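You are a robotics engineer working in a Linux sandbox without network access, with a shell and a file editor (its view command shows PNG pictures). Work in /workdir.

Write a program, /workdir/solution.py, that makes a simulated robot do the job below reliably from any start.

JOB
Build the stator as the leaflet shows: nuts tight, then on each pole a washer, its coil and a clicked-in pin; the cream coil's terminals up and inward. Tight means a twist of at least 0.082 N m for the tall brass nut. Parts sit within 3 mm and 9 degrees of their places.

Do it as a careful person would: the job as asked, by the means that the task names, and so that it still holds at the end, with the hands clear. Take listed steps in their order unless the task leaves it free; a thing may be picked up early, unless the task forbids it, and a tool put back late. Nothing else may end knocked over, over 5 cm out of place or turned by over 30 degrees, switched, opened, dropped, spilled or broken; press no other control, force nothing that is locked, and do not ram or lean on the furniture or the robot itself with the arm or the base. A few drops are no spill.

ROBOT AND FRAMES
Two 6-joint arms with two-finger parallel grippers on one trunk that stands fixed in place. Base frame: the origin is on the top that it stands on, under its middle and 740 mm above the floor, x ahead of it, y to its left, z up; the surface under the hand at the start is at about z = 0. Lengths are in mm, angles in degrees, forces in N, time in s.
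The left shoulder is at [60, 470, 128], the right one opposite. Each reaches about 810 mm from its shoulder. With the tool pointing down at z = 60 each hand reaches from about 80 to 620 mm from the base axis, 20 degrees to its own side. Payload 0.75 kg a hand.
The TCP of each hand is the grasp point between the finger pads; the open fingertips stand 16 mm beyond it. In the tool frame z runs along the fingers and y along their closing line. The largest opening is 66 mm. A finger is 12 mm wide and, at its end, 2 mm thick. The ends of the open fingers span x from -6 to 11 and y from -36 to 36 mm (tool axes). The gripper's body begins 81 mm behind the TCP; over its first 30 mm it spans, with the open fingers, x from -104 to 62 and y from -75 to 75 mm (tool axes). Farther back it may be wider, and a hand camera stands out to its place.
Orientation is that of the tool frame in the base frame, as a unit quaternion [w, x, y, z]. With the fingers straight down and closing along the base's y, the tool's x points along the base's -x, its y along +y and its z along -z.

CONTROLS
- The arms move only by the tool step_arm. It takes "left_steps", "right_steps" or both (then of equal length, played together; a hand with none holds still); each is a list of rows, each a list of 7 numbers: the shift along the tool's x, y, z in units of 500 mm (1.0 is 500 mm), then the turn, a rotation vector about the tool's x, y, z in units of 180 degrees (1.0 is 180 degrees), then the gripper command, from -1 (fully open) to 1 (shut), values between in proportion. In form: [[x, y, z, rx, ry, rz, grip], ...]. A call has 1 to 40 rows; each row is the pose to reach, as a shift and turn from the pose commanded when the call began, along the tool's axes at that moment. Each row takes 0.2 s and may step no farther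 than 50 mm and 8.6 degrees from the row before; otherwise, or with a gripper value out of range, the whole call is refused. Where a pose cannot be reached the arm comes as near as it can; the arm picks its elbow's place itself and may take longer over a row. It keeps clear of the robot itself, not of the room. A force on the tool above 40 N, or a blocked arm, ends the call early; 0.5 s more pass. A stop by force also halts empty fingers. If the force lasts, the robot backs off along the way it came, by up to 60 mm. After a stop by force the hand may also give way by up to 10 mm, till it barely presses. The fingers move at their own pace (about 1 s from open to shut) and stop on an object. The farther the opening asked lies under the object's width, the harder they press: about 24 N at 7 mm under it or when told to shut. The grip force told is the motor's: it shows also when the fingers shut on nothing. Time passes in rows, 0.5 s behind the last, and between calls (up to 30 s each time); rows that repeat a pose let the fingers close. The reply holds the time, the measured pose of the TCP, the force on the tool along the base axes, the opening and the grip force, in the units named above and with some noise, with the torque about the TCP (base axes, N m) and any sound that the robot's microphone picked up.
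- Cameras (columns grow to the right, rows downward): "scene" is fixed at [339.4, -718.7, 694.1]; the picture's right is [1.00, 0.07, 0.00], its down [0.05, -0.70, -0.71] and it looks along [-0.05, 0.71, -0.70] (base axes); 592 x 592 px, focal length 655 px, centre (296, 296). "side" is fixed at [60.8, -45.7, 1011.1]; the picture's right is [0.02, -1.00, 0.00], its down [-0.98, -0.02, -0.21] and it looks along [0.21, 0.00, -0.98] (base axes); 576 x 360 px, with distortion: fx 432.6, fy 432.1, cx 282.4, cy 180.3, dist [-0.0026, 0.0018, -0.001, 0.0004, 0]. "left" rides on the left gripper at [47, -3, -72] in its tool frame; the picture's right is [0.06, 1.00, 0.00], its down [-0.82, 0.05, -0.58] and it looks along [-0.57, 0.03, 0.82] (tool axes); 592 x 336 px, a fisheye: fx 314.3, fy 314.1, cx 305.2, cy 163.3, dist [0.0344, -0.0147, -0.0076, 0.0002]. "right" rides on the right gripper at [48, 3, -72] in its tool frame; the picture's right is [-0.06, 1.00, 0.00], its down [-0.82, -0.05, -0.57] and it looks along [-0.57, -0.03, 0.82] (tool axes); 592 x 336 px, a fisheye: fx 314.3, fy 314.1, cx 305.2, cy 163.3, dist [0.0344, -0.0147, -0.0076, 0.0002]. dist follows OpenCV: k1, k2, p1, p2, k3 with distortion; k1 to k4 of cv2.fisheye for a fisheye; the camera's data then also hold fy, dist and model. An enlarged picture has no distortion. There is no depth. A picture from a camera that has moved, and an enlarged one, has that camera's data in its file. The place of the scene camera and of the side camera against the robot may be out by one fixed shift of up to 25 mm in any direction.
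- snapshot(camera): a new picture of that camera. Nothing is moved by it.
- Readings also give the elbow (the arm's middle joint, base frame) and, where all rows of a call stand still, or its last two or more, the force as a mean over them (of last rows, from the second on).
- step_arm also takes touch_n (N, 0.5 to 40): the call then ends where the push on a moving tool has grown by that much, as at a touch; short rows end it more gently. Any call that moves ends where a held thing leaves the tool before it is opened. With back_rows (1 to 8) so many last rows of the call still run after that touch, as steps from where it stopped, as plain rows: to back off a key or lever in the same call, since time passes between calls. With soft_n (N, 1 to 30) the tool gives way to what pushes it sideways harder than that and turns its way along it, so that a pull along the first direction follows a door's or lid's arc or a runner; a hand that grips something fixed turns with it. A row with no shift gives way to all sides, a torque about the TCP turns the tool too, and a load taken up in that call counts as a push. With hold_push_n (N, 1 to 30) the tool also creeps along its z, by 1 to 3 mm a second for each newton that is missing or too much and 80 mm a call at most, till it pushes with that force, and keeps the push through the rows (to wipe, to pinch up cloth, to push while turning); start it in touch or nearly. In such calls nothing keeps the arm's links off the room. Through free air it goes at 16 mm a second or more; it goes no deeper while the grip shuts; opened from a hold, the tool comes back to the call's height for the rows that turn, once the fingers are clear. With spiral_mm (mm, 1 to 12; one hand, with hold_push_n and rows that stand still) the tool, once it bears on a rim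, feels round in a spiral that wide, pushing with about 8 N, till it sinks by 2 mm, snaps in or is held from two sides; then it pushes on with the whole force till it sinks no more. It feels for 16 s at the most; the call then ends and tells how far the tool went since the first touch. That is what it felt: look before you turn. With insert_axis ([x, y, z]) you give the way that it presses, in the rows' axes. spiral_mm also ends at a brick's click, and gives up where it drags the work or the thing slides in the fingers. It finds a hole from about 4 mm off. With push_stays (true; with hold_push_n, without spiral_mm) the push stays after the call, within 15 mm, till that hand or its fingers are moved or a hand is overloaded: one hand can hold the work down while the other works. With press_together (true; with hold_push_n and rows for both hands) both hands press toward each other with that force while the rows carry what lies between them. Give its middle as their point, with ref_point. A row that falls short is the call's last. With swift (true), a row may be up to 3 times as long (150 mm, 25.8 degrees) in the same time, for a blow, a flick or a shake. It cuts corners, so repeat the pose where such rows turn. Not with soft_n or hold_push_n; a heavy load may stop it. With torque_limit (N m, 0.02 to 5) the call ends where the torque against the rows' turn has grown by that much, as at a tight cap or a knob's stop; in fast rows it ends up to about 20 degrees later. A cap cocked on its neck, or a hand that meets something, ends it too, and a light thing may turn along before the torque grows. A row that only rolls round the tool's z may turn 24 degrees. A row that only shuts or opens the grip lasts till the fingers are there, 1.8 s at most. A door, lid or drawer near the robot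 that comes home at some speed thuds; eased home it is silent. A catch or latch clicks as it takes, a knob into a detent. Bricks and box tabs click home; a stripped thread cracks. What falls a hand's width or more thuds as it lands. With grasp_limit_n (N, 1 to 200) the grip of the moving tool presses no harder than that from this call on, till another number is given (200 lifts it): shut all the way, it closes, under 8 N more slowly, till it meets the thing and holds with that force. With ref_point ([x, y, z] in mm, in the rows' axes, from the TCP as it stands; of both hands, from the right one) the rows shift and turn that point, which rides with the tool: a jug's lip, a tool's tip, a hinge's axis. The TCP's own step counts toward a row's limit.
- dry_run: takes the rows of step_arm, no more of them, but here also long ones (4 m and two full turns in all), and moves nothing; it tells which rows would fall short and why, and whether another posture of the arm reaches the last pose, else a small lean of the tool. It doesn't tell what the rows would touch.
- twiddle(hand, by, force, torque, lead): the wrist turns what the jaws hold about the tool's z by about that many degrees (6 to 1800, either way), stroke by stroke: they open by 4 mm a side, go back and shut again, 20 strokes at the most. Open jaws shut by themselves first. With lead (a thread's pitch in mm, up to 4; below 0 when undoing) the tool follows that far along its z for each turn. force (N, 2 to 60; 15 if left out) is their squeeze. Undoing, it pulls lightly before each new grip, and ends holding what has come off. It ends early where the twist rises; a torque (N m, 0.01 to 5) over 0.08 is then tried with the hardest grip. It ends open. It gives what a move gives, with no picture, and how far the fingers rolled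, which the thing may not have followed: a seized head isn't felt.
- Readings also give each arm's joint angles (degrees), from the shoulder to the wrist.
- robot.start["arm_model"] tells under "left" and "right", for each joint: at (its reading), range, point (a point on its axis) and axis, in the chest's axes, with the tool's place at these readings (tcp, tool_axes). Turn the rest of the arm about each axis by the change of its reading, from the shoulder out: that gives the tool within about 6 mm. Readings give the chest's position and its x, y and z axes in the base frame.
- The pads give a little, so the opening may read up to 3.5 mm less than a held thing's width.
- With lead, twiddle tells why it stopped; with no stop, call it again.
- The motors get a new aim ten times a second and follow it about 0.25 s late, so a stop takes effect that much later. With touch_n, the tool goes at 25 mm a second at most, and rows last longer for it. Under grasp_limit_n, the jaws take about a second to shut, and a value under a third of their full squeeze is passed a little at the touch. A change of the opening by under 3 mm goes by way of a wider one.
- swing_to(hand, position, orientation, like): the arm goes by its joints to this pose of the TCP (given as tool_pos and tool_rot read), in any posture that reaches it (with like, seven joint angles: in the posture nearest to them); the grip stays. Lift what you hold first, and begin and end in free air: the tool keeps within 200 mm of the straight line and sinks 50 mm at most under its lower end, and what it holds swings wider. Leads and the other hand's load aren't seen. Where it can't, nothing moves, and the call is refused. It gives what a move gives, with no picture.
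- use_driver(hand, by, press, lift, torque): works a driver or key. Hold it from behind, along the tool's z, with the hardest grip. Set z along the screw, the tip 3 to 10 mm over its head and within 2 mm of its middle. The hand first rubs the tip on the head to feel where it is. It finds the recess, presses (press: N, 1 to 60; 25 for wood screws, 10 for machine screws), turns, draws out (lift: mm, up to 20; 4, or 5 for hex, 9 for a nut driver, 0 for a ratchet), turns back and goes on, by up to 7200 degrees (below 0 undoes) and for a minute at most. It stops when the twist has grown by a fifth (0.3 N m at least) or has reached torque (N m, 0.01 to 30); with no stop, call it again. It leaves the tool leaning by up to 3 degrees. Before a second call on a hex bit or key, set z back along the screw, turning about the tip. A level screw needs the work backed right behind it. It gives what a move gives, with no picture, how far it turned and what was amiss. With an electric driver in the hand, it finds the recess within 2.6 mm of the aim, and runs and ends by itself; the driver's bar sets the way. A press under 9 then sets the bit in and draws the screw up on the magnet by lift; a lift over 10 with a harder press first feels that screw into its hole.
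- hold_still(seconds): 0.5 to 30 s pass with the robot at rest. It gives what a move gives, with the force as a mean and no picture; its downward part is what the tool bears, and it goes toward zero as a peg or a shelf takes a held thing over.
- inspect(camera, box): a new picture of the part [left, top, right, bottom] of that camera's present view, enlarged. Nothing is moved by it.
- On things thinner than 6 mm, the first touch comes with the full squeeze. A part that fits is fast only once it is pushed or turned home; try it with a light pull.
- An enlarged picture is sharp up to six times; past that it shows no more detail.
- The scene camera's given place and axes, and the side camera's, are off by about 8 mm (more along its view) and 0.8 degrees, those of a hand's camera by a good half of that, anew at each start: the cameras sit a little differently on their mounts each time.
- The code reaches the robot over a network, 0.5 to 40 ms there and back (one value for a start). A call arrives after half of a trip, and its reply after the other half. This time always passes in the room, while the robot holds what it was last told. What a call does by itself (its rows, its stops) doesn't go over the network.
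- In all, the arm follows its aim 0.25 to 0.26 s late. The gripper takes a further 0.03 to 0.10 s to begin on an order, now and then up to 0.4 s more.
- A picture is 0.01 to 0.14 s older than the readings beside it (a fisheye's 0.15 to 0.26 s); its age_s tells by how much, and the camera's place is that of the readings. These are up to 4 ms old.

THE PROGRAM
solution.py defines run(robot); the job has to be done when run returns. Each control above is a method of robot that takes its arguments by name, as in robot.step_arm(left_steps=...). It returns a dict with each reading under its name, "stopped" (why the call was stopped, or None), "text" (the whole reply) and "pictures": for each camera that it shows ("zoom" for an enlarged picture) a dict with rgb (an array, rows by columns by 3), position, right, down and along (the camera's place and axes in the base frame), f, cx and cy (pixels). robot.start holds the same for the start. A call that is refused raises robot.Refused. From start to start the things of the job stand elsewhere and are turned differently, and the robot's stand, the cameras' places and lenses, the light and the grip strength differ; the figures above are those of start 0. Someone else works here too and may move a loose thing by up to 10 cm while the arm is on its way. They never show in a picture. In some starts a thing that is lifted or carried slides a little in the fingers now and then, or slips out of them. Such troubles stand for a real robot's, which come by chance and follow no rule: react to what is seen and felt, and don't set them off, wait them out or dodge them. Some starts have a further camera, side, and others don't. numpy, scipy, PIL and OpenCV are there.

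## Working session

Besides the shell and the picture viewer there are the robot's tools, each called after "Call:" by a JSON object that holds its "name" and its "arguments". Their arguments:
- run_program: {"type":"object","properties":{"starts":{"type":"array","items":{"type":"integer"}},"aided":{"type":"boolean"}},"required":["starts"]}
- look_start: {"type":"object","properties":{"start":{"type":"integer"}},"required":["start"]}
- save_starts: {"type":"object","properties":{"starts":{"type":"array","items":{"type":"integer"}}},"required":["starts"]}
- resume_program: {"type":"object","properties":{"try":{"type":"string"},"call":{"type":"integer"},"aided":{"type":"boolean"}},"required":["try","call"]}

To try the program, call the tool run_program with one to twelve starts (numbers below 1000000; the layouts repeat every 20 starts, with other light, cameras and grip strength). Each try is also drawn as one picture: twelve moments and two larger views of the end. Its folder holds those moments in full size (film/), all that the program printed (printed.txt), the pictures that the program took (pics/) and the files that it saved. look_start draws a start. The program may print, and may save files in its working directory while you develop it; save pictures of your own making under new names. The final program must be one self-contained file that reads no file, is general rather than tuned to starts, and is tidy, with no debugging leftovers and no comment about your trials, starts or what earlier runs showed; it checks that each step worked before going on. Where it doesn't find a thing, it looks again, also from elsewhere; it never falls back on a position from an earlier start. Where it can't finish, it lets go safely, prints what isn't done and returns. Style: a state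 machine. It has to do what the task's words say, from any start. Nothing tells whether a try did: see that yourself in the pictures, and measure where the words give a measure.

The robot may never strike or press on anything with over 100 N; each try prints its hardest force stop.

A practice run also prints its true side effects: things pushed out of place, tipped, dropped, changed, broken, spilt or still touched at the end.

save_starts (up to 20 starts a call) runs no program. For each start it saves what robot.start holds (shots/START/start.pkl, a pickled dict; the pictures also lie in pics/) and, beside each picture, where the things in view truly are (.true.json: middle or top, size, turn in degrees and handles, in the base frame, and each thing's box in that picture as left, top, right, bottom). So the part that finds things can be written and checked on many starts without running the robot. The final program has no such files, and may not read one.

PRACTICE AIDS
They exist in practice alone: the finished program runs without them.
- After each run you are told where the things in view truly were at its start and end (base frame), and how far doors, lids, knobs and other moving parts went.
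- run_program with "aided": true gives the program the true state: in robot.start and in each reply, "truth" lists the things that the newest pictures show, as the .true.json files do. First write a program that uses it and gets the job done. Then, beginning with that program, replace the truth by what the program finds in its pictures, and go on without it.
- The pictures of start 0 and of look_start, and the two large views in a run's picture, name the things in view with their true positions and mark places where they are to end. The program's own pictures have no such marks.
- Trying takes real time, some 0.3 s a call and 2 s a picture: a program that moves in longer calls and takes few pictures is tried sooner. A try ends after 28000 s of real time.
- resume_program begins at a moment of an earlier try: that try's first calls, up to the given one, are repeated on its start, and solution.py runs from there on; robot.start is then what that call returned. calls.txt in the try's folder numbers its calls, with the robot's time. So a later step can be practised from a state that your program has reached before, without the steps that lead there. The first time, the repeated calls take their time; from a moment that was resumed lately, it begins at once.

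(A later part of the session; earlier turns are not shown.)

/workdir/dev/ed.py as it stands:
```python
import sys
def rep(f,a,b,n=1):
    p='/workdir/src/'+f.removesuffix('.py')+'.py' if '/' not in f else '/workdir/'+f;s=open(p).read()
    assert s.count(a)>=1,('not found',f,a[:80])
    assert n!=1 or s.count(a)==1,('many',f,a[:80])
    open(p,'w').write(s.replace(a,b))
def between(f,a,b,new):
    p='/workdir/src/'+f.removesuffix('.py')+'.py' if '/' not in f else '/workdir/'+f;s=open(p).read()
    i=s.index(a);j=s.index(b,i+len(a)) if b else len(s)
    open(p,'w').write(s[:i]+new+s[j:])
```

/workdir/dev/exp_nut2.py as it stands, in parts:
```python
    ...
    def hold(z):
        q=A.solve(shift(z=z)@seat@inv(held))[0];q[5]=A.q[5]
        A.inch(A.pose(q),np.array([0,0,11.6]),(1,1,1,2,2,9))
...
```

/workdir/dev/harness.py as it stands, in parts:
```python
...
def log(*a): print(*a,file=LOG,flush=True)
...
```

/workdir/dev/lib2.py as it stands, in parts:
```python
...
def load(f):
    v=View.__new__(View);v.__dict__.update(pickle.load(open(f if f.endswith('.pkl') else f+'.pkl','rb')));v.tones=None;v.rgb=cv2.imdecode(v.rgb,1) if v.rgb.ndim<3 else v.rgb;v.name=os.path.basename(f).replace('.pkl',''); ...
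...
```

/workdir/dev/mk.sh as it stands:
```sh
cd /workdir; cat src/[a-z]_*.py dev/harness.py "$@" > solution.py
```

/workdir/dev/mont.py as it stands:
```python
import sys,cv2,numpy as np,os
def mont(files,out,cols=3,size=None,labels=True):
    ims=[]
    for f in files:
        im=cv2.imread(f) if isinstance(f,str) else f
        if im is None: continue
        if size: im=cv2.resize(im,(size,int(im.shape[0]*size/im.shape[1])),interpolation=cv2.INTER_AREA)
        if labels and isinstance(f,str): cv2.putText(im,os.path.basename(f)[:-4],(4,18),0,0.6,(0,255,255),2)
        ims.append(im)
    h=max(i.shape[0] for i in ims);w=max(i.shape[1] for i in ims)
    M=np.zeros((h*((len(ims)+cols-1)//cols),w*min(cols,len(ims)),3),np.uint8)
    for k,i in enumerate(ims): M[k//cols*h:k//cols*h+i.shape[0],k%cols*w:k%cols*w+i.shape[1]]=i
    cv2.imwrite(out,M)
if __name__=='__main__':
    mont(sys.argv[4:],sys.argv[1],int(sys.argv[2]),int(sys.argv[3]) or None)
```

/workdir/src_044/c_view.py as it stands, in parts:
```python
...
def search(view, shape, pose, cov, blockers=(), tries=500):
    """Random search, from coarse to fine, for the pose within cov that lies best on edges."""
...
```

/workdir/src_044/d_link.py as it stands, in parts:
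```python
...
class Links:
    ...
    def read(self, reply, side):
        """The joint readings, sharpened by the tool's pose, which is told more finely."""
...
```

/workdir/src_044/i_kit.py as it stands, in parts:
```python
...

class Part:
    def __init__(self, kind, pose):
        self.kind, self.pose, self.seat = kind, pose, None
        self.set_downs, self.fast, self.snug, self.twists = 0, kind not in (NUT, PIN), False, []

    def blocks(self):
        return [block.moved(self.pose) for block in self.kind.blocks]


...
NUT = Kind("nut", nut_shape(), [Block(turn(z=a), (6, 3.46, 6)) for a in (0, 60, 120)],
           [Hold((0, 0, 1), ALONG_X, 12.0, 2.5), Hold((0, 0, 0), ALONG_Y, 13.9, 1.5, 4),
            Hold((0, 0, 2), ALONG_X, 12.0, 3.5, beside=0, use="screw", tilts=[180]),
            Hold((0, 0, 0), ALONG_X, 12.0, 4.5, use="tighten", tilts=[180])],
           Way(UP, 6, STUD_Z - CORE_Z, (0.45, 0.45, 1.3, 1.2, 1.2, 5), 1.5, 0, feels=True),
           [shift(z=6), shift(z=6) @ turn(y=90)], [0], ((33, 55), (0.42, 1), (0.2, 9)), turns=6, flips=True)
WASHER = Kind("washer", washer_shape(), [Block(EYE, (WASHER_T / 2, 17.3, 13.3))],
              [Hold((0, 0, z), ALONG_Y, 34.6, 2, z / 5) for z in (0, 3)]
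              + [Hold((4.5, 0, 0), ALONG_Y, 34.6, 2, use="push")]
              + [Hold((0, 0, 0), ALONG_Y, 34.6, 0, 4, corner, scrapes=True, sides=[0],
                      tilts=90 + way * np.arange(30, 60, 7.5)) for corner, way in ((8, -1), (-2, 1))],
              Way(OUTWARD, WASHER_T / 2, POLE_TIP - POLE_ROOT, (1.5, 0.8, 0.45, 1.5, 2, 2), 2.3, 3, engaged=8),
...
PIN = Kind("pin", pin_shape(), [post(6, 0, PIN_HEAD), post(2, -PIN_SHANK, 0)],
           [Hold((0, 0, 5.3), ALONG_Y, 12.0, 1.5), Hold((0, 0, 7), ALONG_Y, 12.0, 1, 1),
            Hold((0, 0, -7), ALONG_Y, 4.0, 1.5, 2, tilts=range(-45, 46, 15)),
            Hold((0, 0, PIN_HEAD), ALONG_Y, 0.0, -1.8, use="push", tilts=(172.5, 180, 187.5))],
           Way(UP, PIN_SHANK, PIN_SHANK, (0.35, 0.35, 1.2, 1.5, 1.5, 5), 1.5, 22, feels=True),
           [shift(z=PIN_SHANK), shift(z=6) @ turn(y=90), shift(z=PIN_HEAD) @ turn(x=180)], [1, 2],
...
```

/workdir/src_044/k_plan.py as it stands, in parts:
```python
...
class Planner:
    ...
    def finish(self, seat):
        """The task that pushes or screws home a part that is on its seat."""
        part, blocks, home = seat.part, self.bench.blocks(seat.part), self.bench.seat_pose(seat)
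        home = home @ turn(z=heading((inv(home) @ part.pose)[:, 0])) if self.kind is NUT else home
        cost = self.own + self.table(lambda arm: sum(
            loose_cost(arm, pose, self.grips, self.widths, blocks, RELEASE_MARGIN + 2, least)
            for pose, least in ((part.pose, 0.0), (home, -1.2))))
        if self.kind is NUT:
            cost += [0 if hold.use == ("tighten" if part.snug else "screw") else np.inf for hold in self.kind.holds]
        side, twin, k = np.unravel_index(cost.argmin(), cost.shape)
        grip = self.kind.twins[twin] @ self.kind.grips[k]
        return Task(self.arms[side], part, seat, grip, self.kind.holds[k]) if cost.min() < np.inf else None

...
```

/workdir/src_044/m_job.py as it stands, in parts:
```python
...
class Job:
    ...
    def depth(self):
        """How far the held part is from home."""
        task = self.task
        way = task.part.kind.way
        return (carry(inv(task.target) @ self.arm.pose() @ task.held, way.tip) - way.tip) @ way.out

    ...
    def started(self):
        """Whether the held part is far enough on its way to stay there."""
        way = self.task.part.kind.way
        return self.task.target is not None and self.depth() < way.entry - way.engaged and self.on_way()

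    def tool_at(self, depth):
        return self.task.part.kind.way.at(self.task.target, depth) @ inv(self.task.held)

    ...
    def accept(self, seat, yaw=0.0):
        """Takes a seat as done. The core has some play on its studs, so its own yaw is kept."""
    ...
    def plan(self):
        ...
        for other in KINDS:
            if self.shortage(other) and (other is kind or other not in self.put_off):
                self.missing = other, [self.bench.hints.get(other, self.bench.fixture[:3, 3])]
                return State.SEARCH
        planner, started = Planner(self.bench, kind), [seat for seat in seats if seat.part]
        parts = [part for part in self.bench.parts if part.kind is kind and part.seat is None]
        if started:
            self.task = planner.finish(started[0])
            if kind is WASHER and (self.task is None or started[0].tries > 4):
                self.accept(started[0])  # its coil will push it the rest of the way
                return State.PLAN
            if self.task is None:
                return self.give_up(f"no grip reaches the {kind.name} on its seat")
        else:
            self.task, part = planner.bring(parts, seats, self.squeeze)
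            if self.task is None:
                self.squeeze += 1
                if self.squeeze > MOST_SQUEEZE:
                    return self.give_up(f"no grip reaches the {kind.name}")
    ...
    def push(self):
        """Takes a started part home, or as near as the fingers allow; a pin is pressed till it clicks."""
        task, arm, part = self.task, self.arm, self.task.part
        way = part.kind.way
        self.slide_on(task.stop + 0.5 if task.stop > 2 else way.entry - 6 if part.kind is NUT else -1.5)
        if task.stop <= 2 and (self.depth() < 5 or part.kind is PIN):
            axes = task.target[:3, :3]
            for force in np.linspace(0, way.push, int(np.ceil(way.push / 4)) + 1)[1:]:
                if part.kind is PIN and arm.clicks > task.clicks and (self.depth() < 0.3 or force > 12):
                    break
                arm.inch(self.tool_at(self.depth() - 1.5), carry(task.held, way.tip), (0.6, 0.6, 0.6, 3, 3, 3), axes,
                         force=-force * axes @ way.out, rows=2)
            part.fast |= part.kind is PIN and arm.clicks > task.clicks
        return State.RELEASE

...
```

```bash
cd /workdir && grep -n -B7 -A3 "snap\|click" runs/041_start44/trace.txt | cut -c1-150 | head -40; for f in runs/041_start*/log.txt; do awk '/FETCH|BRING/{k=$5" "$6} /onseat/&&k~/^pin/&&/done/{gsub(/[\[\]]/," ");printf "%s ",$8}' $f; echo; done
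```

```text
706-813 1354.2 step_arm r 5 [329.9 -98.7  83.6] F [-0.1  1.   0.6] M -0.01 w 10.4 g 32.3 J6 -23.1  
707-814 1355.9 step_arm r 6 [330.2 -98.8  79.8] F [-2.5 -3.5  3.3] M -0.03 w 10.4 g 32.9 J6 -23.5  
708-815 1357.1 step_arm r 3 [330.2 -98.8  79.7] F [-2.2 -1.6  8.9] M 0.06 w 10.4 g 33.0 J6 -23.5  
709-816 1358.2 step_arm r 3 [330.1 -98.8  79.3] F [-0.1  0.   9.3] M 0.0 w 10.4 g 33.1 J6 -23.3  
710-817 1359.4 step_arm r 3 [329.7 -98.9  79. ] F [ 1.   1.7 14.6] M 0.0 w 10.4 g 32.6 J6 -23.2  
711-818 1360.5 step_arm r 3 [329.6 -98.9  78.7] F [ 3.2  2.8 16.6] M 0.03 w 10.4 g 33.2 J6 -23.3  
712-819 1361.7 step_arm r 3 [329.5 -98.9  78.6] F [ 4.2  4.2 21.4] M 0.01 w 10.4 g 33.0 J6 -24.2  
713:820 1362.8 step_arm r 3 [ 329.2 -100.2   74.7] F [ 4.5  4.6 19. ] M -0.04 w 10.4 g 32.8 J6 -24.4  ['heard: snap']
714-821 1363.6 step_arm r 1 [ 329.3 -100.4   75. ] F [0.8 1.4 1.9] M -0.02 w 10.4 g 33.0 J6 -24.3  
715-822 1364.8 step_arm r 2 [ 328.5 -100.2   74.4] F [1.9 2.6 0.4] M 0.03 w 17.4 g 0.6 J6 -24.5  
716-823 1366.9 step_arm r 8 [328.6 -99.9 110.9] F [1.9 1.5 0.3] M 0.04 w 17.4 g 0.1 J6 -23.1  
--
730-839 1406.3 step_arm l 16 [295.5 -45.7 129.6] F [-2.9  7.2 -2.3] M -0.01 w 10.4 g 32.8 J6 70.4  
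731-841 1409.3 step_arm l 8 [295.  -44.8  89.9] F [-0.5  3.4 -1.2] M -0.04 w 10.4 g 33.4 J6 72.1  
732-843 1411.2 step_arm l 4 [294.8 -45.1  87.3] F [ 0.4 -1.5  1.7] M 0.0 w 10.4 g 33.0 J6 75.4  
733-844 1412.5 step_arm l 4 [294.1 -44.4  85.2] F [ 0.9 -4.4  0.6] M 0.02 w 10.4 g 33.0 J6 72.5  
734-845 1413.9 step_arm l 4 [294.9 -45.3  88.1] F [-1.5  2.1 -2. ] M -0.01 w 10.4 g 32.9 J6 72.1  
735-846 1415.2 step_arm l 4 [294.7 -45.5  86.2] F [-1.1  4.3 -2. ] M -0.03 w 10.4 g 32.6 J6 71.3  
736-847 1417.0 step_arm l 6 [294.9 -45.3  82.5] F [-1.   2.5 -0.4] M -0.05 w 10.4 g 33.1 J6 73.9  
737:848 1422.1 step_arm l 3 [294.8 -44.9  72.8] F [-2.   3.3 -2.3] M -0.02 w 10.4 g 32.8 J6 74.8 {'spiral_mm': 3} ['the left tool went since the first
738-849 1423.7 step_arm l 5 [294.9 -45.   72.7] F [-0.9  3.8  1.7] M 0.05 w 10.4 g 32.9 J6 72.9  
739-850 1424.4 step_arm l 1 [294.9 -45.   72.8] F [ 0.   3.5 -1.8] M -0.04 w 10.4 g 33.1 J6 72.9  
740-851 1425.6 step_arm l 2 [294.9 -45.1  72.8] F [-0.6  2.3 -1.1] M -0.02 w 17.4 g 0.1 J6 72.9  
--
757-872 1469.6 step_arm l 4 [331.8  10.4  84.1] F [-0.2  0.7  0. ] M -0.01 w 10.6 g 32.8 J6 -14.3  
758-873 1470.9 step_arm l 4 [332.1   9.2  85.9] F [ 2.5 -4.4  0. ] M -0.03 w 10.6 g 32.9 J6 -14.2  
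759-874 1472.3 step_arm l 4 [331.5  10.1  84.8] F [-0.8  2.2 -0.8] M 0.03 w 10.6 g 33.0 J6 -13.6  
760-875 1474.0 step_arm l 6 [331.5   9.8  79.4] F [-1.2  4.  -0.4] M 0.0 w 10.6 g 33.4 J6 -13.6  
761-876 1475.4 step_arm l 4 [331.5  10.1  77.2] F [-1.1  2.4  0.2] M -0.03 w 10.6 g 33.2 J6 -15.2  
762-877 1477.0 step_arm l 5 [331.6   9.9  75. ] F [-1.5  1.   6.2] M -0.05 w 10.6 g 33.1 J6 -15.3  
763-878 1478.1 step_arm l 3 [331.7   9.9  72.6] F [-2.4  3.5  5. ] M -0.02 w 10.6 g 33.3 J6 -15.2  
764:879 1479.3 step_arm l 3 [331.8   9.7  71. ] F [-1.4  2.4  9.7] M -0.02 w 10.6 g 32.8 J6 -15.2  ['heard: snap']
765-880 1480.0 step_arm l 1 [331.7   9.6  70.9] F [-2.   1.3 -2.7] M -0.01 w 10.6 g 33.4 J6 -15.2  
766-881 1481.2 step_arm l 2 [331.3   9.7  72. ] F [-1.6  2.6 -0.8] M 0.01 w 17.5 g 0.0 J6 -15.2  
767-882 1483.3 step_arm l 8 [332.1   7.6 106.2] F [ 1.1 -1.8  0.2] M -0.02 w 17.5 g 0.1 J6 -14.9  
--
783-902 1525.0 step_arm r 4 [389.2 -76.9  87.7] F [-3.5 -3.8 -1.5] M 0.02 w 10.6 g 32.9 J6 -91.8  
784-903 1526.4 step_arm r 4 [389.2 -74.   88.8] F [ 2.2  3.  -0.4] M 0.0 w 10.6 g 32.9 J6 -91.8  
785-904 1527.8 step_arm r 4 [388.8 -75.4  89. ] F [-0.2 -0.9 -1.1] M 0.03 w 10.6 g 32.9 J6 -91.8  
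786-905 1529.5 step_arm r 6 [388.7 -75.1  82.7] F [-4.4 -5.2 -2.3] M -0.03 w 10.6 g 32.7 J6 -95.7  
-0.2 0.12 -0.11 0.48 -0.16 
0.42 0.22 0.04 0.33 0.65 
-0.23 0.1 -0.06 0.04 0.11 
0.2 -0.06 0.21 0.58 -0.03 
0.41 0.18 0.08 0.3 -0.05 
0.14 -0.21 0.06 0.13 0.25 
0.01 0.1 -0.16 -0.34 -0.33 
0.33 0.43 -0.26 0.09 0.32 
-0.08 0.18 0.82 0.06 0.15 
0.22 0.11 0.19 0.25 0.12 
-0.33 0.29 0.36 -0.27 -0.1 
0.46 -0.29 -0.34 0.14 0.52 
```

```bash
cd /workdir && for f in runs/041_start*/ runs/039_start*/; do echo -n "${f:5:11} g$(awk '/ w 1[01]\./{for(i=1;i<=NF;i++) if($i=="g"&&$(i+1)>m) m=$(i+1)} END{print m}' $f/trace.txt) "; grep "tighten.*True" $f/log.txt | sed 's/.*\[/[/' | tr '\n' ' '; echo; done; grep "tighten" runs/041_start4[13]/log.txt | cut -c20-260
```

```text
041_start41 g24.1 [0.12] True [0.1  0.12] True 
041_start43 g23.9 [0.09 0.12] True [0.09 0.11] True 
041_start44 g33.7 [0.14] True [0.12] True 
041_start46 g33.7 [0.13] True [0.13] True 
041_start47 g32.8 [0.13] True [0.13] True 
041_start49 g33.9 [0.13] True [0.13] True 
041_start50 g33.8 [0.13] True [0.13] True 
041_start51 g30.0 [0.12] True [0.12] True 
041_start53 g33.7 [0.09 0.13] True [0.14] True 
041_start57 g33.8 [0.13] True [0.13] True 
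041_start58 g28.8 [0.11] True [0.11] True 
041_start59 g21.8 [0.09 0.1  0.09] True [0.1 0.1 0.1] True 
039_start30 g31.7 [0.12] True [0.12] True 
039_start32 g33.9 [0.13] True [0.12] True 
039_start34 g27.8 [0.13] True [0.12] True 
039_start35 g33.8 [0.12] True [0.14] True 
039_start36 g20.9 [0.1  0.09 0.08] True [0.11] True 
039_start37 g23.0 [0.1  0.08 0.09] True [0.09 0.08 0.09 0.08 0.09] True 
039_start38 g27.8 [0.13] True [0.12] True 
039_start39 g33.6 [0.12] True [0.14] True 
039_start40 g33.8 [0.13] True [0.14] True 
039_start42 g34.0 [0.12] True [0.14] True 
039_start45 g33.9 [0.13] True [0.13] True 
039_start48 g25.0 [0.09 0.13] True [0.13] True 
g.txt:   tighten 0.081/11.3 0.091/11.3 0.076/11.3 0.070/11.3 0.135/11.3 0.109/11.3 0.139/11.3 0.155/11.7 0.102/11.7 0.119/12.1 [0.12] True
g.txt:   tighten 0.034/11.3 0.061/11.3 0.054/11.3 0.068/11.3 0.091/11.3 0.085/11.3 0.084/11.3 0.092/11.3 0.117/11.3 0.135/11.3 0.124/11.3 0.111/11.7 0.138/11.7 [0.1] False
g.txt:   tighten 0.113/11.3 0.155/11.3 0.149/11.3 0.126/11.7 0.134/12.1 [0.1  0.12] True
g.txt:   tighten 0.054/11.2 0.052/11.2 0.053/11.2 0.074/11.4 0.067/11.4 0.121/11.4 0.095/11.4 0.108/11.4 0.116/11.7 0.115/11.7 0.102/12.0 [0.09] False
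g.txt:   tighten 0.104/11.2 0.128/11.4 0.163/11.7 0.144/11.7 [0.09 0.12] True
g.txt:   tighten 0.069/11.2 0.079/11.2 0.080/11.4 0.088/11.4 0.096/11.4 0.097/11.4 0.125/11.7 0.119/11.7 0.086/12.0 [0.09] False
g.txt:   tighten 0.074/11.4 0.141/11.4 0.139/11.7 0.117/11.7 0.123/12.0 [0.09 0.11] True
```

```bash
cd /workdir && python dev/mont.py dev/m.jpg 6 300 $(python - <<'EOF'
import glob,os
for s,n in ((60,797),(60,984),(61,825),(64,401),(64,731),(65,917)):
    fs=sorted(glob.glob(f'/workdir/runs/044_start{s}/pics/*_zoom.png'),key=lambda p:int(os.path.basename(p).split('_')[0]))
    k=[int(os.path.basename(f).split('_')[0]) for f in fs].index(n)
    print(*[fs[min(i,len(fs)-1)] for i in range(k-3,k+3)])
EOF
)
```

```text
(no output)
```

View /workdir/dev/m.jpg

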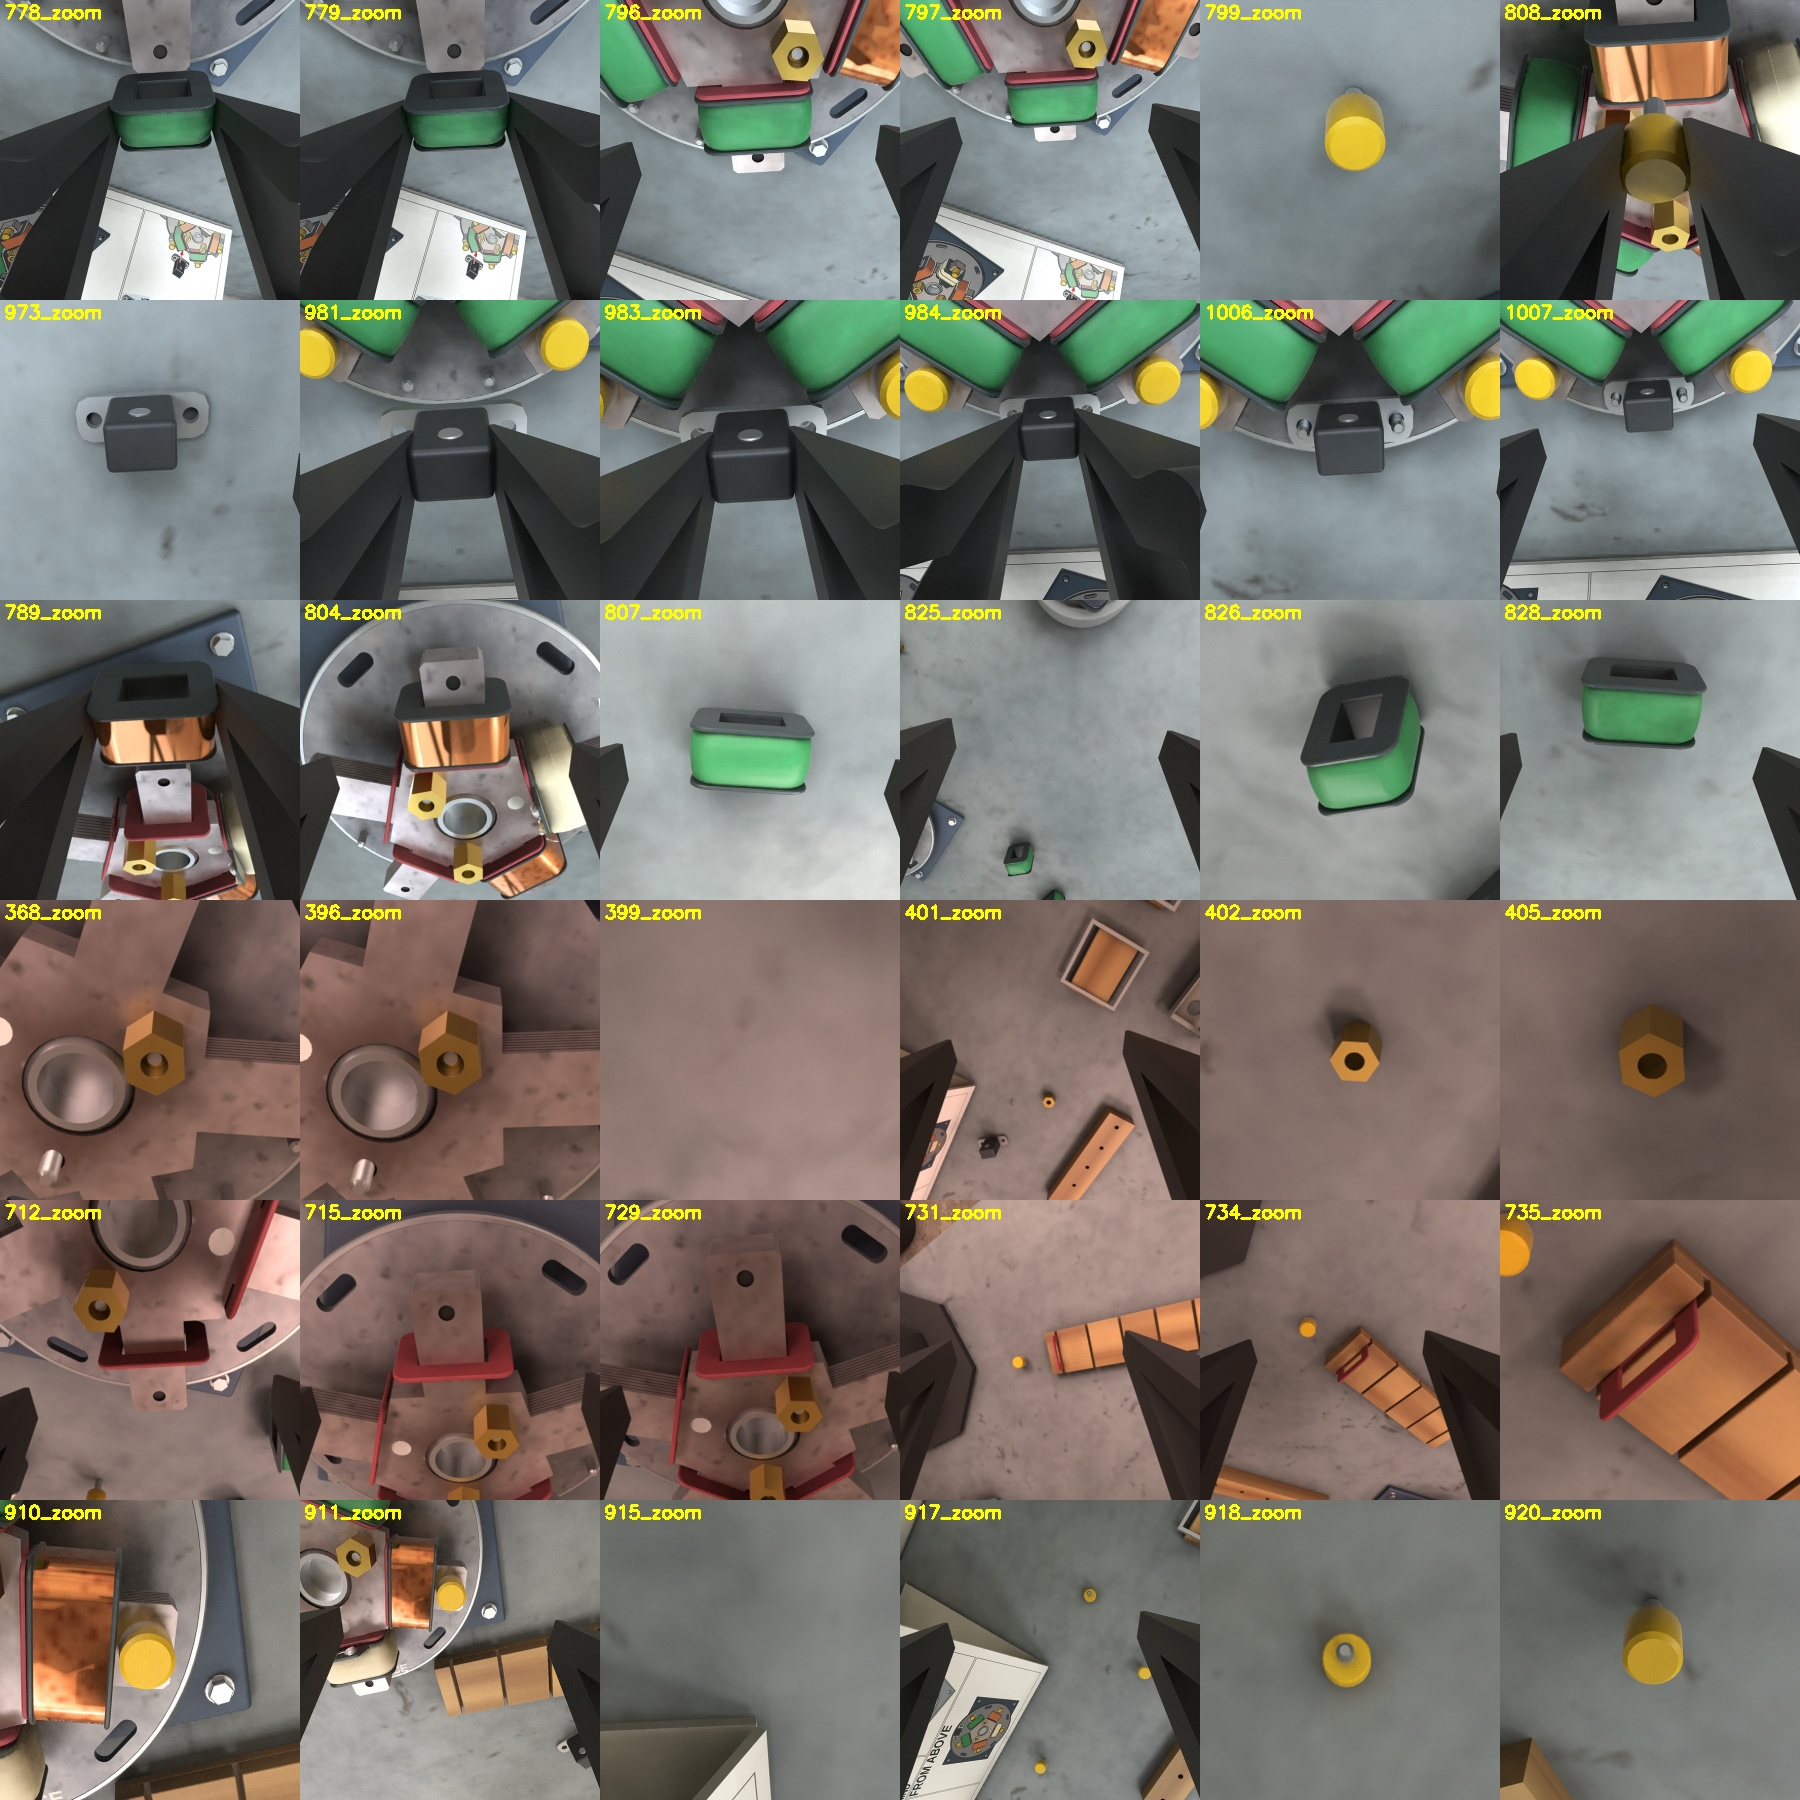

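```bash
cd /workdir && ls runs/041_start53/c*.ck | sed 's/.*\/c//' | sort -n | tail -3; ls runs/041_start43/c*.ck | sed 's/.*\/c//' | sort -n | tail -3; cat > dev/repress.py <<'EOF'

_restore=restore
def restore(robot,path):
    n,job,state=_restore(robot,path);job.squeeze=0
    for s in job.steps[6]: s.done=False;s.tries=3;s.part.fast=False
    return n,job,state
_fos=Job.find_on_seat
def fos(s,view):
    r=_fos(s,view);log('   TRUTH',[(t['centre'],t['foot_top_z']) for t in SPY[0].last.get('truth',[]) if 'pin' in t['name']]);return r
Job.find_on_seat=fos
_push=Job.push
def push(s):
    c=s.arm.clicks;d=s.depth();r=_push(s);log('   REPRESS',s.task.hold.use,'%.1f -> %.1f'%(d,s.depth()),'clicks',s.arm.clicks-c);return r
Job.push=push
EOF
python - <<'EOF'
import glob,os
f=max(glob.glob('/workdir/runs/041_start53/c*_plan.ck'),key=lambda p:int(os.path.basename(p)[1:].split('_')[0]))
open('/workdir/dev/opt.py','w').write('RESUME=%r\n'%f);print(f)
EOF
sh dev/mk.sh dev/repress.py dev/opt.py
```

```text
1032_release.ck
1036_check.ck
1038_plan.ck
1044_release.ck
1048_check.ck
1049_plan.ck
/workdir/runs/041_start53/c1038_plan.ck
```

Call:
{"name": "resume_program", "arguments": {"try": "041_start53", "call": 1038, "aided": true}}

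```text
start 53: the program ran to its end; ended at 1809 s after 45 calls; force stops 0; side effects: none; picture: runs/045_start53/film.png
truly, at the start (base frame, mm): five-pole core middle [348.0, 294.0, 6.0], turned 52.0 degrees; red pole washer middle [246.0, -187.0, 19.0], turned -101.0 degrees; cream source coil middle [134.0, 174.0, 18.0], turned -138.0 degrees; red pole washer middle [240.0, -218.0, 19.0], turned -101.0 degrees; copper lighting coil middle [188.0, 0.0, 15.0], turned -72.0 degrees; red pole washer middle [234.0, -250.0, 19.0], turned -101.0 degrees; green charging coil middle [374.0, 157.0, 15.0], turned -133.0 degrees; red pole washer middle [228.0, -281.0, 19.0], turned -101.0 degrees; green charging coil middle [421.0, 72.0, 15.0], turned 127.0 degrees; red pole washer middle [221.0, -313.0, 19.0], turned -101.0 degrees; copper lighting coil middle [268.0, 167.0, 15.0], turned -2.0 degrees; black pickup middle [116.0, -134.0, 14.0], turned 178.0 degrees; tall brass nut middle [435.0, -276.0, 6.0], turned -12.0 degrees; tall brass nut middle [450.0, -350.0, 6.0], turned 124.0 degrees; yellow locking pin middle [322.0, 137.0, 11.0], turned 4.0 degrees; yellow locking pin middle [446.0, -1.0, 11.0], turned -8.0 degrees
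truly, at the end (base frame, mm): five-pole core middle [294.0, 0.0, 48.0], turned -91.0 degrees; red pole washer middle [289.0, -27.0, 47.0], turned -109.0 degrees; cream source coil middle [260.0, 0.0, 51.0], turned 179.0 degrees; red pole washer middle [289.0, 27.0, 47.0], turned -73.0 degrees; copper lighting coil middle [285.0, -37.0, 47.0], turned 71.0 degrees; red pole washer middle [322.0, 17.0, 47.0], turned -144.0 degrees; green charging coil middle [329.0, -24.0, 47.0], turned -37.0 degrees; red pole washer middle [320.0, -18.0, 47.0], turned 143.0 degrees; green charging coil middle [330.0, 23.0, 47.0], turned 36.0 degrees; red pole washer middle [269.0, 0.0, 47.0], turned 179.0 degrees; copper lighting coil middle [287.0, 38.0, 47.0], turned 107.0 degrees; black pickup middle [360.0, 0.0, 40.0], turned 90.0 degrees; tall brass nut middle [305.0, 20.0, 60.0], turned -37.0 degrees; tall brass nut middle [305.0, -21.0, 60.0], turned -45.0 degrees; yellow locking pin middle [343.0, 32.0, 54.0], turned 60.0 degrees; yellow locking pin middle [242.0, 1.0, 54.0], turned 56.0 degrees

The stator is built.
```

```bash
cd /workdir && grep -v "base q\|settle\|PLAN\|RELEASE\|GRIP\|CHECK" runs/045_start53/log.txt | cut -c1-170; grep -v inspect runs/045_start53/trace.txt | cut -c1-110 | head -24
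```

```text
#1038 t1712 cpu4 FETCH pin left (241,2) seat180 lean0 try4 miss0
   onseat v1043 q0.92 n219/1 True [ 0.07  0.99  0.61  0.08 -0.22  0.41] done
   TRUTH [([343.0, 32.0, 54.0], [43.0, 65.0]), ([242.0, 1.0, 54.0], [43.0, 65.0])]
#1043 t1724 cpu5 FETCH pin left (279,54) seat108 lean0 try4 miss0
   onseat v1046 q0.96 n263/1 True [-0.61  1.39  0.19  0.21 -0.01  0.24] done
   TRUTH [([343.0, 32.0, 54.0], [43.0, 65.0]), ([242.0, 1.0, 54.0], [43.0, 65.0])]
#1047 t1735 cpu7 FETCH pin right (279,-51) seat-108 lean0 try4 miss0
   onseat v1052 q0.94 n218/1 True [-0.28  0.03  0.43  0.26 -0.05  0.27] done
   TRUTH [([343.0, 32.0, 54.0], [43.0, 65.0]), ([242.0, 1.0, 54.0], [43.0, 65.0])]
#1053 t1751 cpu8 FETCH pin left (341,34) seat36 lean0 try4 miss0
   onseat v1057 q0.90 n263/1 True [-0.16 -0.18  1.01 -0.24 -0.41  0.04] 
   TRUTH [([343.0, 32.0, 54.0], [43.0, 65.0]), ([242.0, 1.0, 54.0], [43.0, 65.0])]
#1064 t1774 cpu9 PUSH 
   slide_on 0.8 -> -0.2 [ 0.29  0.8  -0.24 -0.    0.13 -0.02] F [ 0.7 -2.7  5.4]
   REPRESS push 0.8 -> -0.8 clicks 0
   onseat v1076 q0.90 n263/1 True [-0.26  0.82  0.03 -0.07  0.08  0.33] done
   TRUTH [([343.0, 32.0, 54.0], [43.0, 65.0]), ([242.0, 1.0, 54.0], [43.0, 65.0])]
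#1077 t1788 cpu11 FETCH pin right (341,-32) seat-36 lean0 try4 miss0
   onseat v1081 q0.94 n264/1 True [-0.35  0.35  0.43 -0.03 -0.    0.34] done
   TRUTH [([343.0, 32.0, 54.0], [43.0, 65.0]), ([242.0, 1.0, 54.0], [43.0, 65.0])]
END #1083 t1809 rss247 
1039 1717.3 step_arm r 19 [ 276.8 -464.5  269.4] F [3.3 0.6 2.1] M -0.02 w 66.0 g 0.0 J6 -2.6  
1040 1718.4 step_arm r 3 [ 276.5 -465.3  269. ] F [1.7 0.9 0.3] M 0.0 w 66.0 g 0.0 J6 -2.8  
1041 1722.5 step_arm l 18 [241.    4.4 112.7] F [-2.4  6.1 -1.8] M -0.03 w 66.0 g 0.0 J6 140.1  
1042 1723.7 step_arm l 3 [240.6   3.7 113.2] F [ 0.1 -0.5 -0.8] M -0.01 w 66.0 g 0.1 J6 140.2  
1044 1730.2 step_arm l 23 [263.5  34.6 114.4] F [ 2.8 -4.4 -0.9] M 0.0 w 66.0 g 0.1 J6 -30.9  
1045 1734.7 step_arm l 19 [276.7  56.3 114.8] F [ 0.1  0.3 -0.9] M 0.02 w 66.0 g 0.0 J6 -148.2  
1048 1741.4 step_arm l 23 [324.3 408.7 256.2] F [ 3.6 -0.5  1.4] M 0.0 w 66.0 g 0.0 J6 -30.4  
1049 1743.7 step_arm l 9 [281.  461.2 267.2] F [ 2.3 -0.5  0.8] M 0.01 w 66.0 g 0.0 J6 -3.0  
1050 1748.9 step_arm r 23 [ 330.7 -137.8  161.9] F [-2.9 -4.1 -1.9] M 0.02 w 66.0 g 0.0 J6 -119.8  
1051 1751.2 step_arm r 9 [280.3 -55.3 117.1] F [-1.3 -4.4 -0.9] M -0.01 w 66.0 g 0.1 J6 -146.9  
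1054 1758.1 step_arm r 23 [ 322.  -411.8  258.3] F [4.1 0.7 2.1] M -0.01 w 66.0 g 0.0 J6 -28.9  
1055 1760.4 step_arm r 9 [ 276.7 -465.7  268.6] F [ 1.5 -1.1  2. ] M 0.01 w 66.0 g 0.1 J6 -2.3  
1056 1764.9 step_arm l 20 [341.1  36.  115.2] F [-3.5  4.3 -1.5] M 0.03 w 66.0 g 0.0 J6 149.7  
1059 1767.5 step_arm l 2 [341.4  35.7 115.5] F [-1.7  2.6 -0.7] M 0.01 w 10.2 g 0.1 J6 149.7  
1060 1769.8 step_arm l 8 [341.7  36.4  80.7] F [ 2.3 -2.7  2.1] M 0.01 w 10.2 g 0.1 J6 149.5  
1061 1771.1 step_arm l 4 [342.1  35.2  83.7] F [ 2.5 -4.6  0.9] M 0.01 w 10.2 g 0.2 J6 149.5  
1062 1772.4 step_arm l 4 [342.2  35.1  81.8] F [-0.2  1.1 -0.6] M 0.0 w 10.2 g 0.1 J6 149.5  
1063 1773.1 step_arm l 1 [342.   35.3  81.8] F [ 1.6 -3.9  0.7] M -0.02 w 10.2 g 0.0 J6 149.5  
1064 1774.2 step_arm l 2 [342.   35.5  81.6] F [ 3.2 -3.3  1.2] M -0.01 w 0.0 g 25.0 J6 149.5  
1065 1775.5 step_arm l 4 [342.6  36.3  80.7] F [ 0.7 -2.7  5.4] M -0.01 w 0.0 g 24.0 J6 149.0  
1066 1776.7 step_arm l 3 [342.8  36.2  80.3] F [-1.7  1.3 11.5] M 0.02 w 0.0 g 24.8 J6 149.0  
1067 1777.8 step_arm l 3 [342.7  36.3  80.3] F [ 3.2 -4.7 16.8] M -0.03 w 0.0 g 25.1 J6 149.0  
1068 1778.9 step_arm l 3 [342.4  36.6  80.2] F [ 1.1 -2.1 16.6] M 0.0 w 0.0 g 25.0 J6 149.0  
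1069 1780.0 step_arm l 3 [342.4  36.7  80.4] F [ 3.5 -6.5 21.6] M -0.03 w 0.0 g 24.9 J6 149.0  
```

```bash
cd /workdir && python - <<'EOF'
import glob,re
rows=[]
for d in sorted(glob.glob('runs/041_start*')+glob.glob('runs/039_start*')):
    log=open(d+'/log.txt').read().split('\n');tr={}
    for l in open(d+'/trace.txt'):
        m=re.match(r'(\d+) [\d.]+ step_arm \w (\d+) \[(.*?)\] F \[(.*?)\] M \S+ w (\S+)',l)
        if m: tr[int(m[1])]=(int(m[2]),float(m[3].split()[2]),float(m[4].split()[2]),float(m[5]),'spiral' in l)
    for i,l in enumerate(log):
        if 'snap' in l:
            n=int(re.search(r'#(\d+)',l)[1]);on=next(x for x in log[i:] if 'onseat' in x)
            g=re.search(r'True \[(.*?)\]',on);h=float(g[1].split()[2]) if g else 9
            lean=re.search(r'lean(\d+)',[x for x in log[:i] if 'lean' in x][-1])[1]
            z0=tr[n][1];seq=[]
            for k in range(n-1,n+6):
                if k not in tr: break
                seq.append('%.1f/%.0f%s'%(tr[k][1]-z0,tr[k][2],'s' if tr[k][4] else 'o' if tr[k][3]>14 else ''))
                if tr[k][3]>14: break
            rows.append((h,d[5:8]+d[-2:],lean,' '.join(seq)))
rows.sort()
for r in rows[:8]+rows[-22:]: print(*r)
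import numpy as np;print(np.percentile([r[0] for r in rows],[5,25,50,75,95]))
EOF
```

```text
-0.34 04150 7 8.7/1 0.0/-1s -0.8/1 -0.9/14 -1.0/3 -1.5/-0o
-0.34 04159 15 0.8/6 0.0/7 -0.2/2 -0.3/-0o
-0.33 03936 15 5.9/0 0.0/4 -0.2/2 -1.2/9 -1.8/14 -1.5/-4 -1.5/1o
-0.33 04150 8 0.8/4 0.0/7 -0.7/12 -0.7/2 -0.7/0o
-0.33 04158 7 2.1/8 0.0/9 0.1/-4 0.3/-1o
-0.31 03945 37 0.7/5 0.0/7 -1.0/14 -0.9/3 -1.1/0o
-0.29 03936 15 3.6/10 0.0/10 0.1/-2 0.2/-1o
-0.29 04159 15 3.1/7 0.0/15 -0.2/1 0.0/-1o
0.22 04157 15 1.4/4 0.0/4 -0.4/12 -0.3/1 -0.4/-0o
0.23 03937 15 3.3/6 0.0/9 -0.2/2 -2.2/1o
0.25 04149 30 1.0/6 0.0/8 0.0/-2 0.0/0o
0.25 04157 15 2.1/15 0.0/19 -0.2/2 0.1/-1o
0.26 03942 7 10.0/-1 0.0/9s 0.0/6 0.1/0o
0.29 04158 8 2.0/5 0.0/10 -0.4/12 -0.2/-1 -0.2/-1o
0.3 04147 15 2.3/6 0.0/13 0.2/-2 0.3/0o
0.32 04151 30 1.0/6 0.0/7 -0.1/-1 0.0/-1o
0.33 04143 16 2.1/6 0.0/16 0.3/-0 0.7/-0o
0.33 04151 15 1.9/6 0.0/7 -0.1/15 -0.1/1 -0.1/1o
0.36 04158 8 2.4/7 0.0/14 0.2/-4 0.3/-1o
0.41 04147 15 7.2/-1 0.0/7 -1.6/7 -1.7/-4 -1.5/0o
0.42 04143 15 1.7/2 0.0/8 -0.1/10 0.2/-3 0.3/-0o
0.43 04151 8 1.2/4 0.0/8 0.0/-4 -0.6/-1o
0.46 04159 15 4.6/4s 0.0/4 -0.4/6 -0.5/3 -0.5/0o
0.48 04141 14 3.9/-2 0.0/8 -0.1/-4 0.1/-1o
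0.49 03942 15 5.8/1 0.0/6 -0.3/10 -0.5/-2 -0.3/-0o
0.52 04159 0 2.0/0 0.0/7 -0.1/-6 0.0/0o
0.58 04146 22 1.9/5 0.0/6 0.0/0 0.2/-0o
0.65 04143 5 4.1/3 0.0/9 0.3/-0 0.6/-0 37.3/-2 39.8/-1o
0.66 03937 8 1.9/7 0.0/6 -0.3/14 -0.9/15 -0.7/-2 -0.6/-0o
0.82 04153 15 1.1/5 0.0/7 0.1/14 0.2/1 0.2/-1o
[-0.291  -0.08    0.04    0.1575  0.4805]
```

```bash
cd /workdir && python - <<'EOF'
import glob,json
f=sorted(glob.glob('shots/0/**/*.true.json',recursive=True))
for g in f[:4]:
    j=json.load(open(g));print(g,list(j),[ (t['name'],t['centre'],t['size'],t['foot_top_z']) for t in j['things'] if 'pickup' in t['name'] or 'pin' in t['name']][:2])
print({t['name'] for g in glob.glob('shots/*/**/*.true.json',recursive=True) for t in json.load(open(g))['things']})
EOF
for f in runs/041_start*/log.txt; do tail -4 $f | grep onseat | sed 's/.*True//' | tr '\n' ' '; grep "slide_on" $f | tail -1 | cut -c1-30; done; tail -16 runs/041_start44/trace.txt | cut -c1-110 | head -12
```

```text
shots/0/pics/000_left.true.json ['time_s', 'things'] [('black pickup', [78.0, -301.0, 14.0], [38.0, 13.0, 27.0], [0.0, 27.0]), ('yellow locking pin', [259.0, -71.0, 11.0], [12.0, 12.0, 22.0], [0.0, 22.0])]
shots/0/pics/000_right.true.json ['time_s', 'things'] [('black pickup', [78.0, -301.0, 14.0], [38.0, 13.0, 27.0], [0.0, 27.0]), ('yellow locking pin', [259.0, -71.0, 11.0], [12.0, 12.0, 22.0], [0.0, 22.0])]
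shots/0/pics/000_scene.true.json ['time_s', 'things'] [('black pickup', [78.0, -301.0, 14.0], [38.0, 13.0, 27.0], [0.0, 27.0]), ('yellow locking pin', [259.0, -71.0, 11.0], [12.0, 12.0, 22.0], [0.0, 22.0])]
shots/0/pics/000_side.true.json ['time_s', 'things'] [('black pickup', [78.0, -301.0, 14.0], [38.0, 13.0, 27.0], [0.0, 27.0]), ('yellow locking pin', [259.0, -71.0, 11.0], [12.0, 12.0, 22.0], [0.0, 22.0])]
{'red pole washer', 'cream source coil', 'copper lighting coil', 'yellow locking pin', 'tall brass nut', 'black pickup', 'green charging coil', 'five-pole core'}
 [ 0.27 -0.3  -0.32 -0.05 -0.13 -0.08] done    slide_on 2.0 -> 0.8 [-0.39 
 [-0.07 -0.03 -0.1  -0.11 -0.03  0.  ] done    slide_on 0.6 -> 0.2 [ 0.03 
 [ 0.04  0.   -0.44 -0.08 -0.59 -0.42] done    slide_on 0.6 -> 0.1 [-0.18 
 [ 0.2   0.36 -0.11 -0.09  0.02  0.19] done    slide_on 2.0 -> 0.2 [ 0.18 
 [-0.39  0.05 -0.21  0.06  0.15  0.09] done    slide_on 0.4 -> 0.3 [ 0.73 
 [ 0.09 -0.27  0.03  0.13 -0.24 -0.24] done    slide_on 0.5 -> 0.6 [-0.43 
 [ 0.19 -0.32 -0.49 -0.   -0.21 -0.24] done    slide_on 1.7 -> 1.6 [ 0.31 
 [ 0.06  0.52 -0.7  -0.01 -0.4   0.5 ] done    slide_on 2.0 -> 0.3 [-0.67 
 [ 0.63 -0.47 -0.17  0.03 -0.15 -0.1 ] done    slide_on 3.9 -> 0.3 [-0.05 
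 [ 0.22  0.3  -0.28  0.06 -0.06 -0.11] done    slide_on 3.6 -> 0.3 [ 0.03 
 [ 0.72 -0.16 -0.79  0.04 -0.12  0.08] done    slide_on 1.3 -> 1.2 [-0.01 
 [ 0.48 -0.6  -0.64  0.21 -0.22 -0.21] done    slide_on 1.1 -> 1.2 [-0.12 
977 1654.2 step_arm r 4 [406.1 -44.6  72.9] F [-0.7 -1.6 -0.2] M -0.01 w 16.8 g 32.8 J6 -128.3  
978 1655.6 step_arm r 4 [406.8 -45.1  72.5] F [1.3 1.7 0.3] M 0.01 w 16.8 g 32.7 J6 -128.3  
979 1657.0 step_arm r 4 [406.  -44.9  71.5] F [2.1 0.6 1.1] M 0.02 w 16.8 g 32.6 J6 -127.8  
980 1658.7 step_arm r 6 [405.9 -44.   69. ] F [ 2.4 -0.7 11.7] M 0.03 w 16.8 g 32.9 J6 -127.9  
981 1661.6 step_arm r 3 [405.4 -44.9  61.1] F [-3.1 -3.  -1.7] M -0.01 w 16.8 g 33.0 J6 -128.0 {'spiral_mm': 3
982 1663.0 step_arm r 4 [406.6 -44.9  60.7] F [-4.4 -6.7  1.2] M 0.02 w 16.8 g 33.2 J6 -128.5  
983 1664.1 step_arm r 3 [405.2 -44.2  60.8] F [-2.4 -3.6  5.4] M -0.09 w 16.8 g 33.5 J6 -128.1  
984 1665.3 step_arm r 3 [405.1 -44.1  60.6] F [-0.4 -2.1 15.7] M -0.06 w 16.8 g 33.3 J6 -128.0  
985 1666.4 step_arm r 3 [405.1 -44.2  60.3] F [-4.2 -6.4 15.9] M -0.07 w 16.8 g 33.1 J6 -127.8  
986 1667.2 step_arm r 1 [405.1 -44.3  60.6] F [ 2.1  0.6 10.3] M -0.02 w 16.8 g 33.6 J6 -127.8  
987 1668.3 step_arm r 2 [405.8 -43.3  59.3] F [2.8 3.  0.9] M -0.01 w 22.8 g 0.0 J6 -127.7  
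988 1670.5 step_arm r 8 [406.3 -42.5  92.9] F [-1.  -2.  -1.4] M 0.0 w 22.8 g 0.1 J6 -127.5  
```

```bash
cd /workdir && python - <<'EOF'
import sys; sys.path.insert(0,'/workdir/dev')
from ed import *
rep('m_job','''    def tool_at(self, depth):''','''    def clicked(self):
        """Whether the task's part is a pin that has been heard to click in."""
        part = self.task.part
        return part.kind is PIN and (part.snug or self.arm.clicks > self.task.clicks)

    def tool_at(self, depth):''')
rep('m_job','''        """Takes a started part home, or as near as the fingers allow; a pin is pressed till it clicks."""''',
'''        """Takes a started part home, or as near as the fingers allow.
        A pin is pressed till it clicks, and once more with the shut fingertips, which cannot lift it again."""''')
rep('m_job','''                if part.kind is PIN and arm.clicks > task.clicks and (self.depth() < 0.3 or force > 12):
''','''                if self.clicked() and (force > 12 or self.depth() < 0.3 and not part.snug):
''')
rep('m_job','''            part.fast |= part.kind is PIN and arm.clicks > task.clicks
''','''            if self.clicked():
                part.snug, part.fast = True, task.hold.use == "push"
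''')
rep('m_job','''            if kind is WASHER and (self.task is None or started[0].tries > 4):
                self.accept(started[0])  # its coil will push it the rest of the way
''','''            will_do = kind is WASHER or kind is PIN and started[0].part.snug  # a washer's coil pushes it on
            if will_do and (self.task is None or started[0].tries > 4):
                self.accept(started[0])
''')
rep('k_plan','''        if self.kind is NUT:
            cost += [0 if hold.use == ("tighten" if part.snug else "screw") else np.inf for hold in self.kind.holds]
''','''        use = {(NUT, False): "screw", (NUT, True): "tighten", (PIN, True): "push"}.get((self.kind, part.snug))
        cost += [0 if use in (None, hold.use) else np.inf for hold in self.kind.holds]
''')
rep('i_kit','''class Part:
''','''class Part:
    """snug: a nut that bears, or a pin that has clicked; fast: nothing more is needed to make it stay."""

''')
EOF
grep -n "snug" src/*.py | cut -c1-150; grep -n "FETCH pin" runs/041_start43/log.txt | head -1; ls runs/041_start43/ | grep plan | sort | tail -9
```

```text
src/i_kit.py:67:    """snug: a nut that bears, or a pin that has clicked; fast: nothing more is needed to make it stay."""
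src/i_kit.py:71:        self.set_downs, self.fast, self.snug, self.twists = 0, kind not in (NUT, PIN), False, []
src/k_plan.py:167:        use = {(NUT, False): "screw", (NUT, True): "tighten", (PIN, True): "push"}.get((self.kind, part.snug))
src/m_job.py:161:        return part.kind is PIN and (part.snug or self.arm.clicks > self.task.clicks)
src/m_job.py:268:            will_do = kind is WASHER or kind is PIN and started[0].part.snug  # a washer's coil pushes it on
src/m_job.py:464:                if self.clicked() and (force > 12 or self.depth() < 0.3 and not part.snug):
src/m_job.py:469:                part.snug, part.fast = True, task.hold.use == "push"
src/m_job.py:478:            task.part.snug = not arm.roll(145 - sign * arm.order[5], torque_limit=0.06)
src/m_job.py:480:            if task.part.snug or not self.gripping():
src/m_job.py:500:        nut.snug = twist > 0.5 * NUT_TIGHT
src/m_job.py:536:        part.snug &= depth < way.home
459:#838 t1349 cpu140 FETCH pin right (466,-388) seat180 lean14 try1 miss0
c0838_plan.ck
c0867_plan.ck
c0896_plan.ck
c0928_plan.ck
c0965_plan.ck
c0968_plan.ck
c1003_plan.ck
c1021_plan.ck
c1049_plan.ck
```

```bash
cd /workdir && cat > dev/opt.py <<'EOF'
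RESUME='/workdir/runs/041_start43/c0838_plan.ck'
Job.squeeze=0
_push=Job.push
def push(s):
    c=s.arm.clicks;d=s.depth();r=_push(s);log('   PUSHED',s.task.hold.use,'%.1f -> %.1f'%(d,s.depth()),'clicks',s.arm.clicks-c,'F',s.arm.force);return r
Job.push=push
EOF
sh dev/mk.sh dev/opt.py
```

```text
(no output)
```

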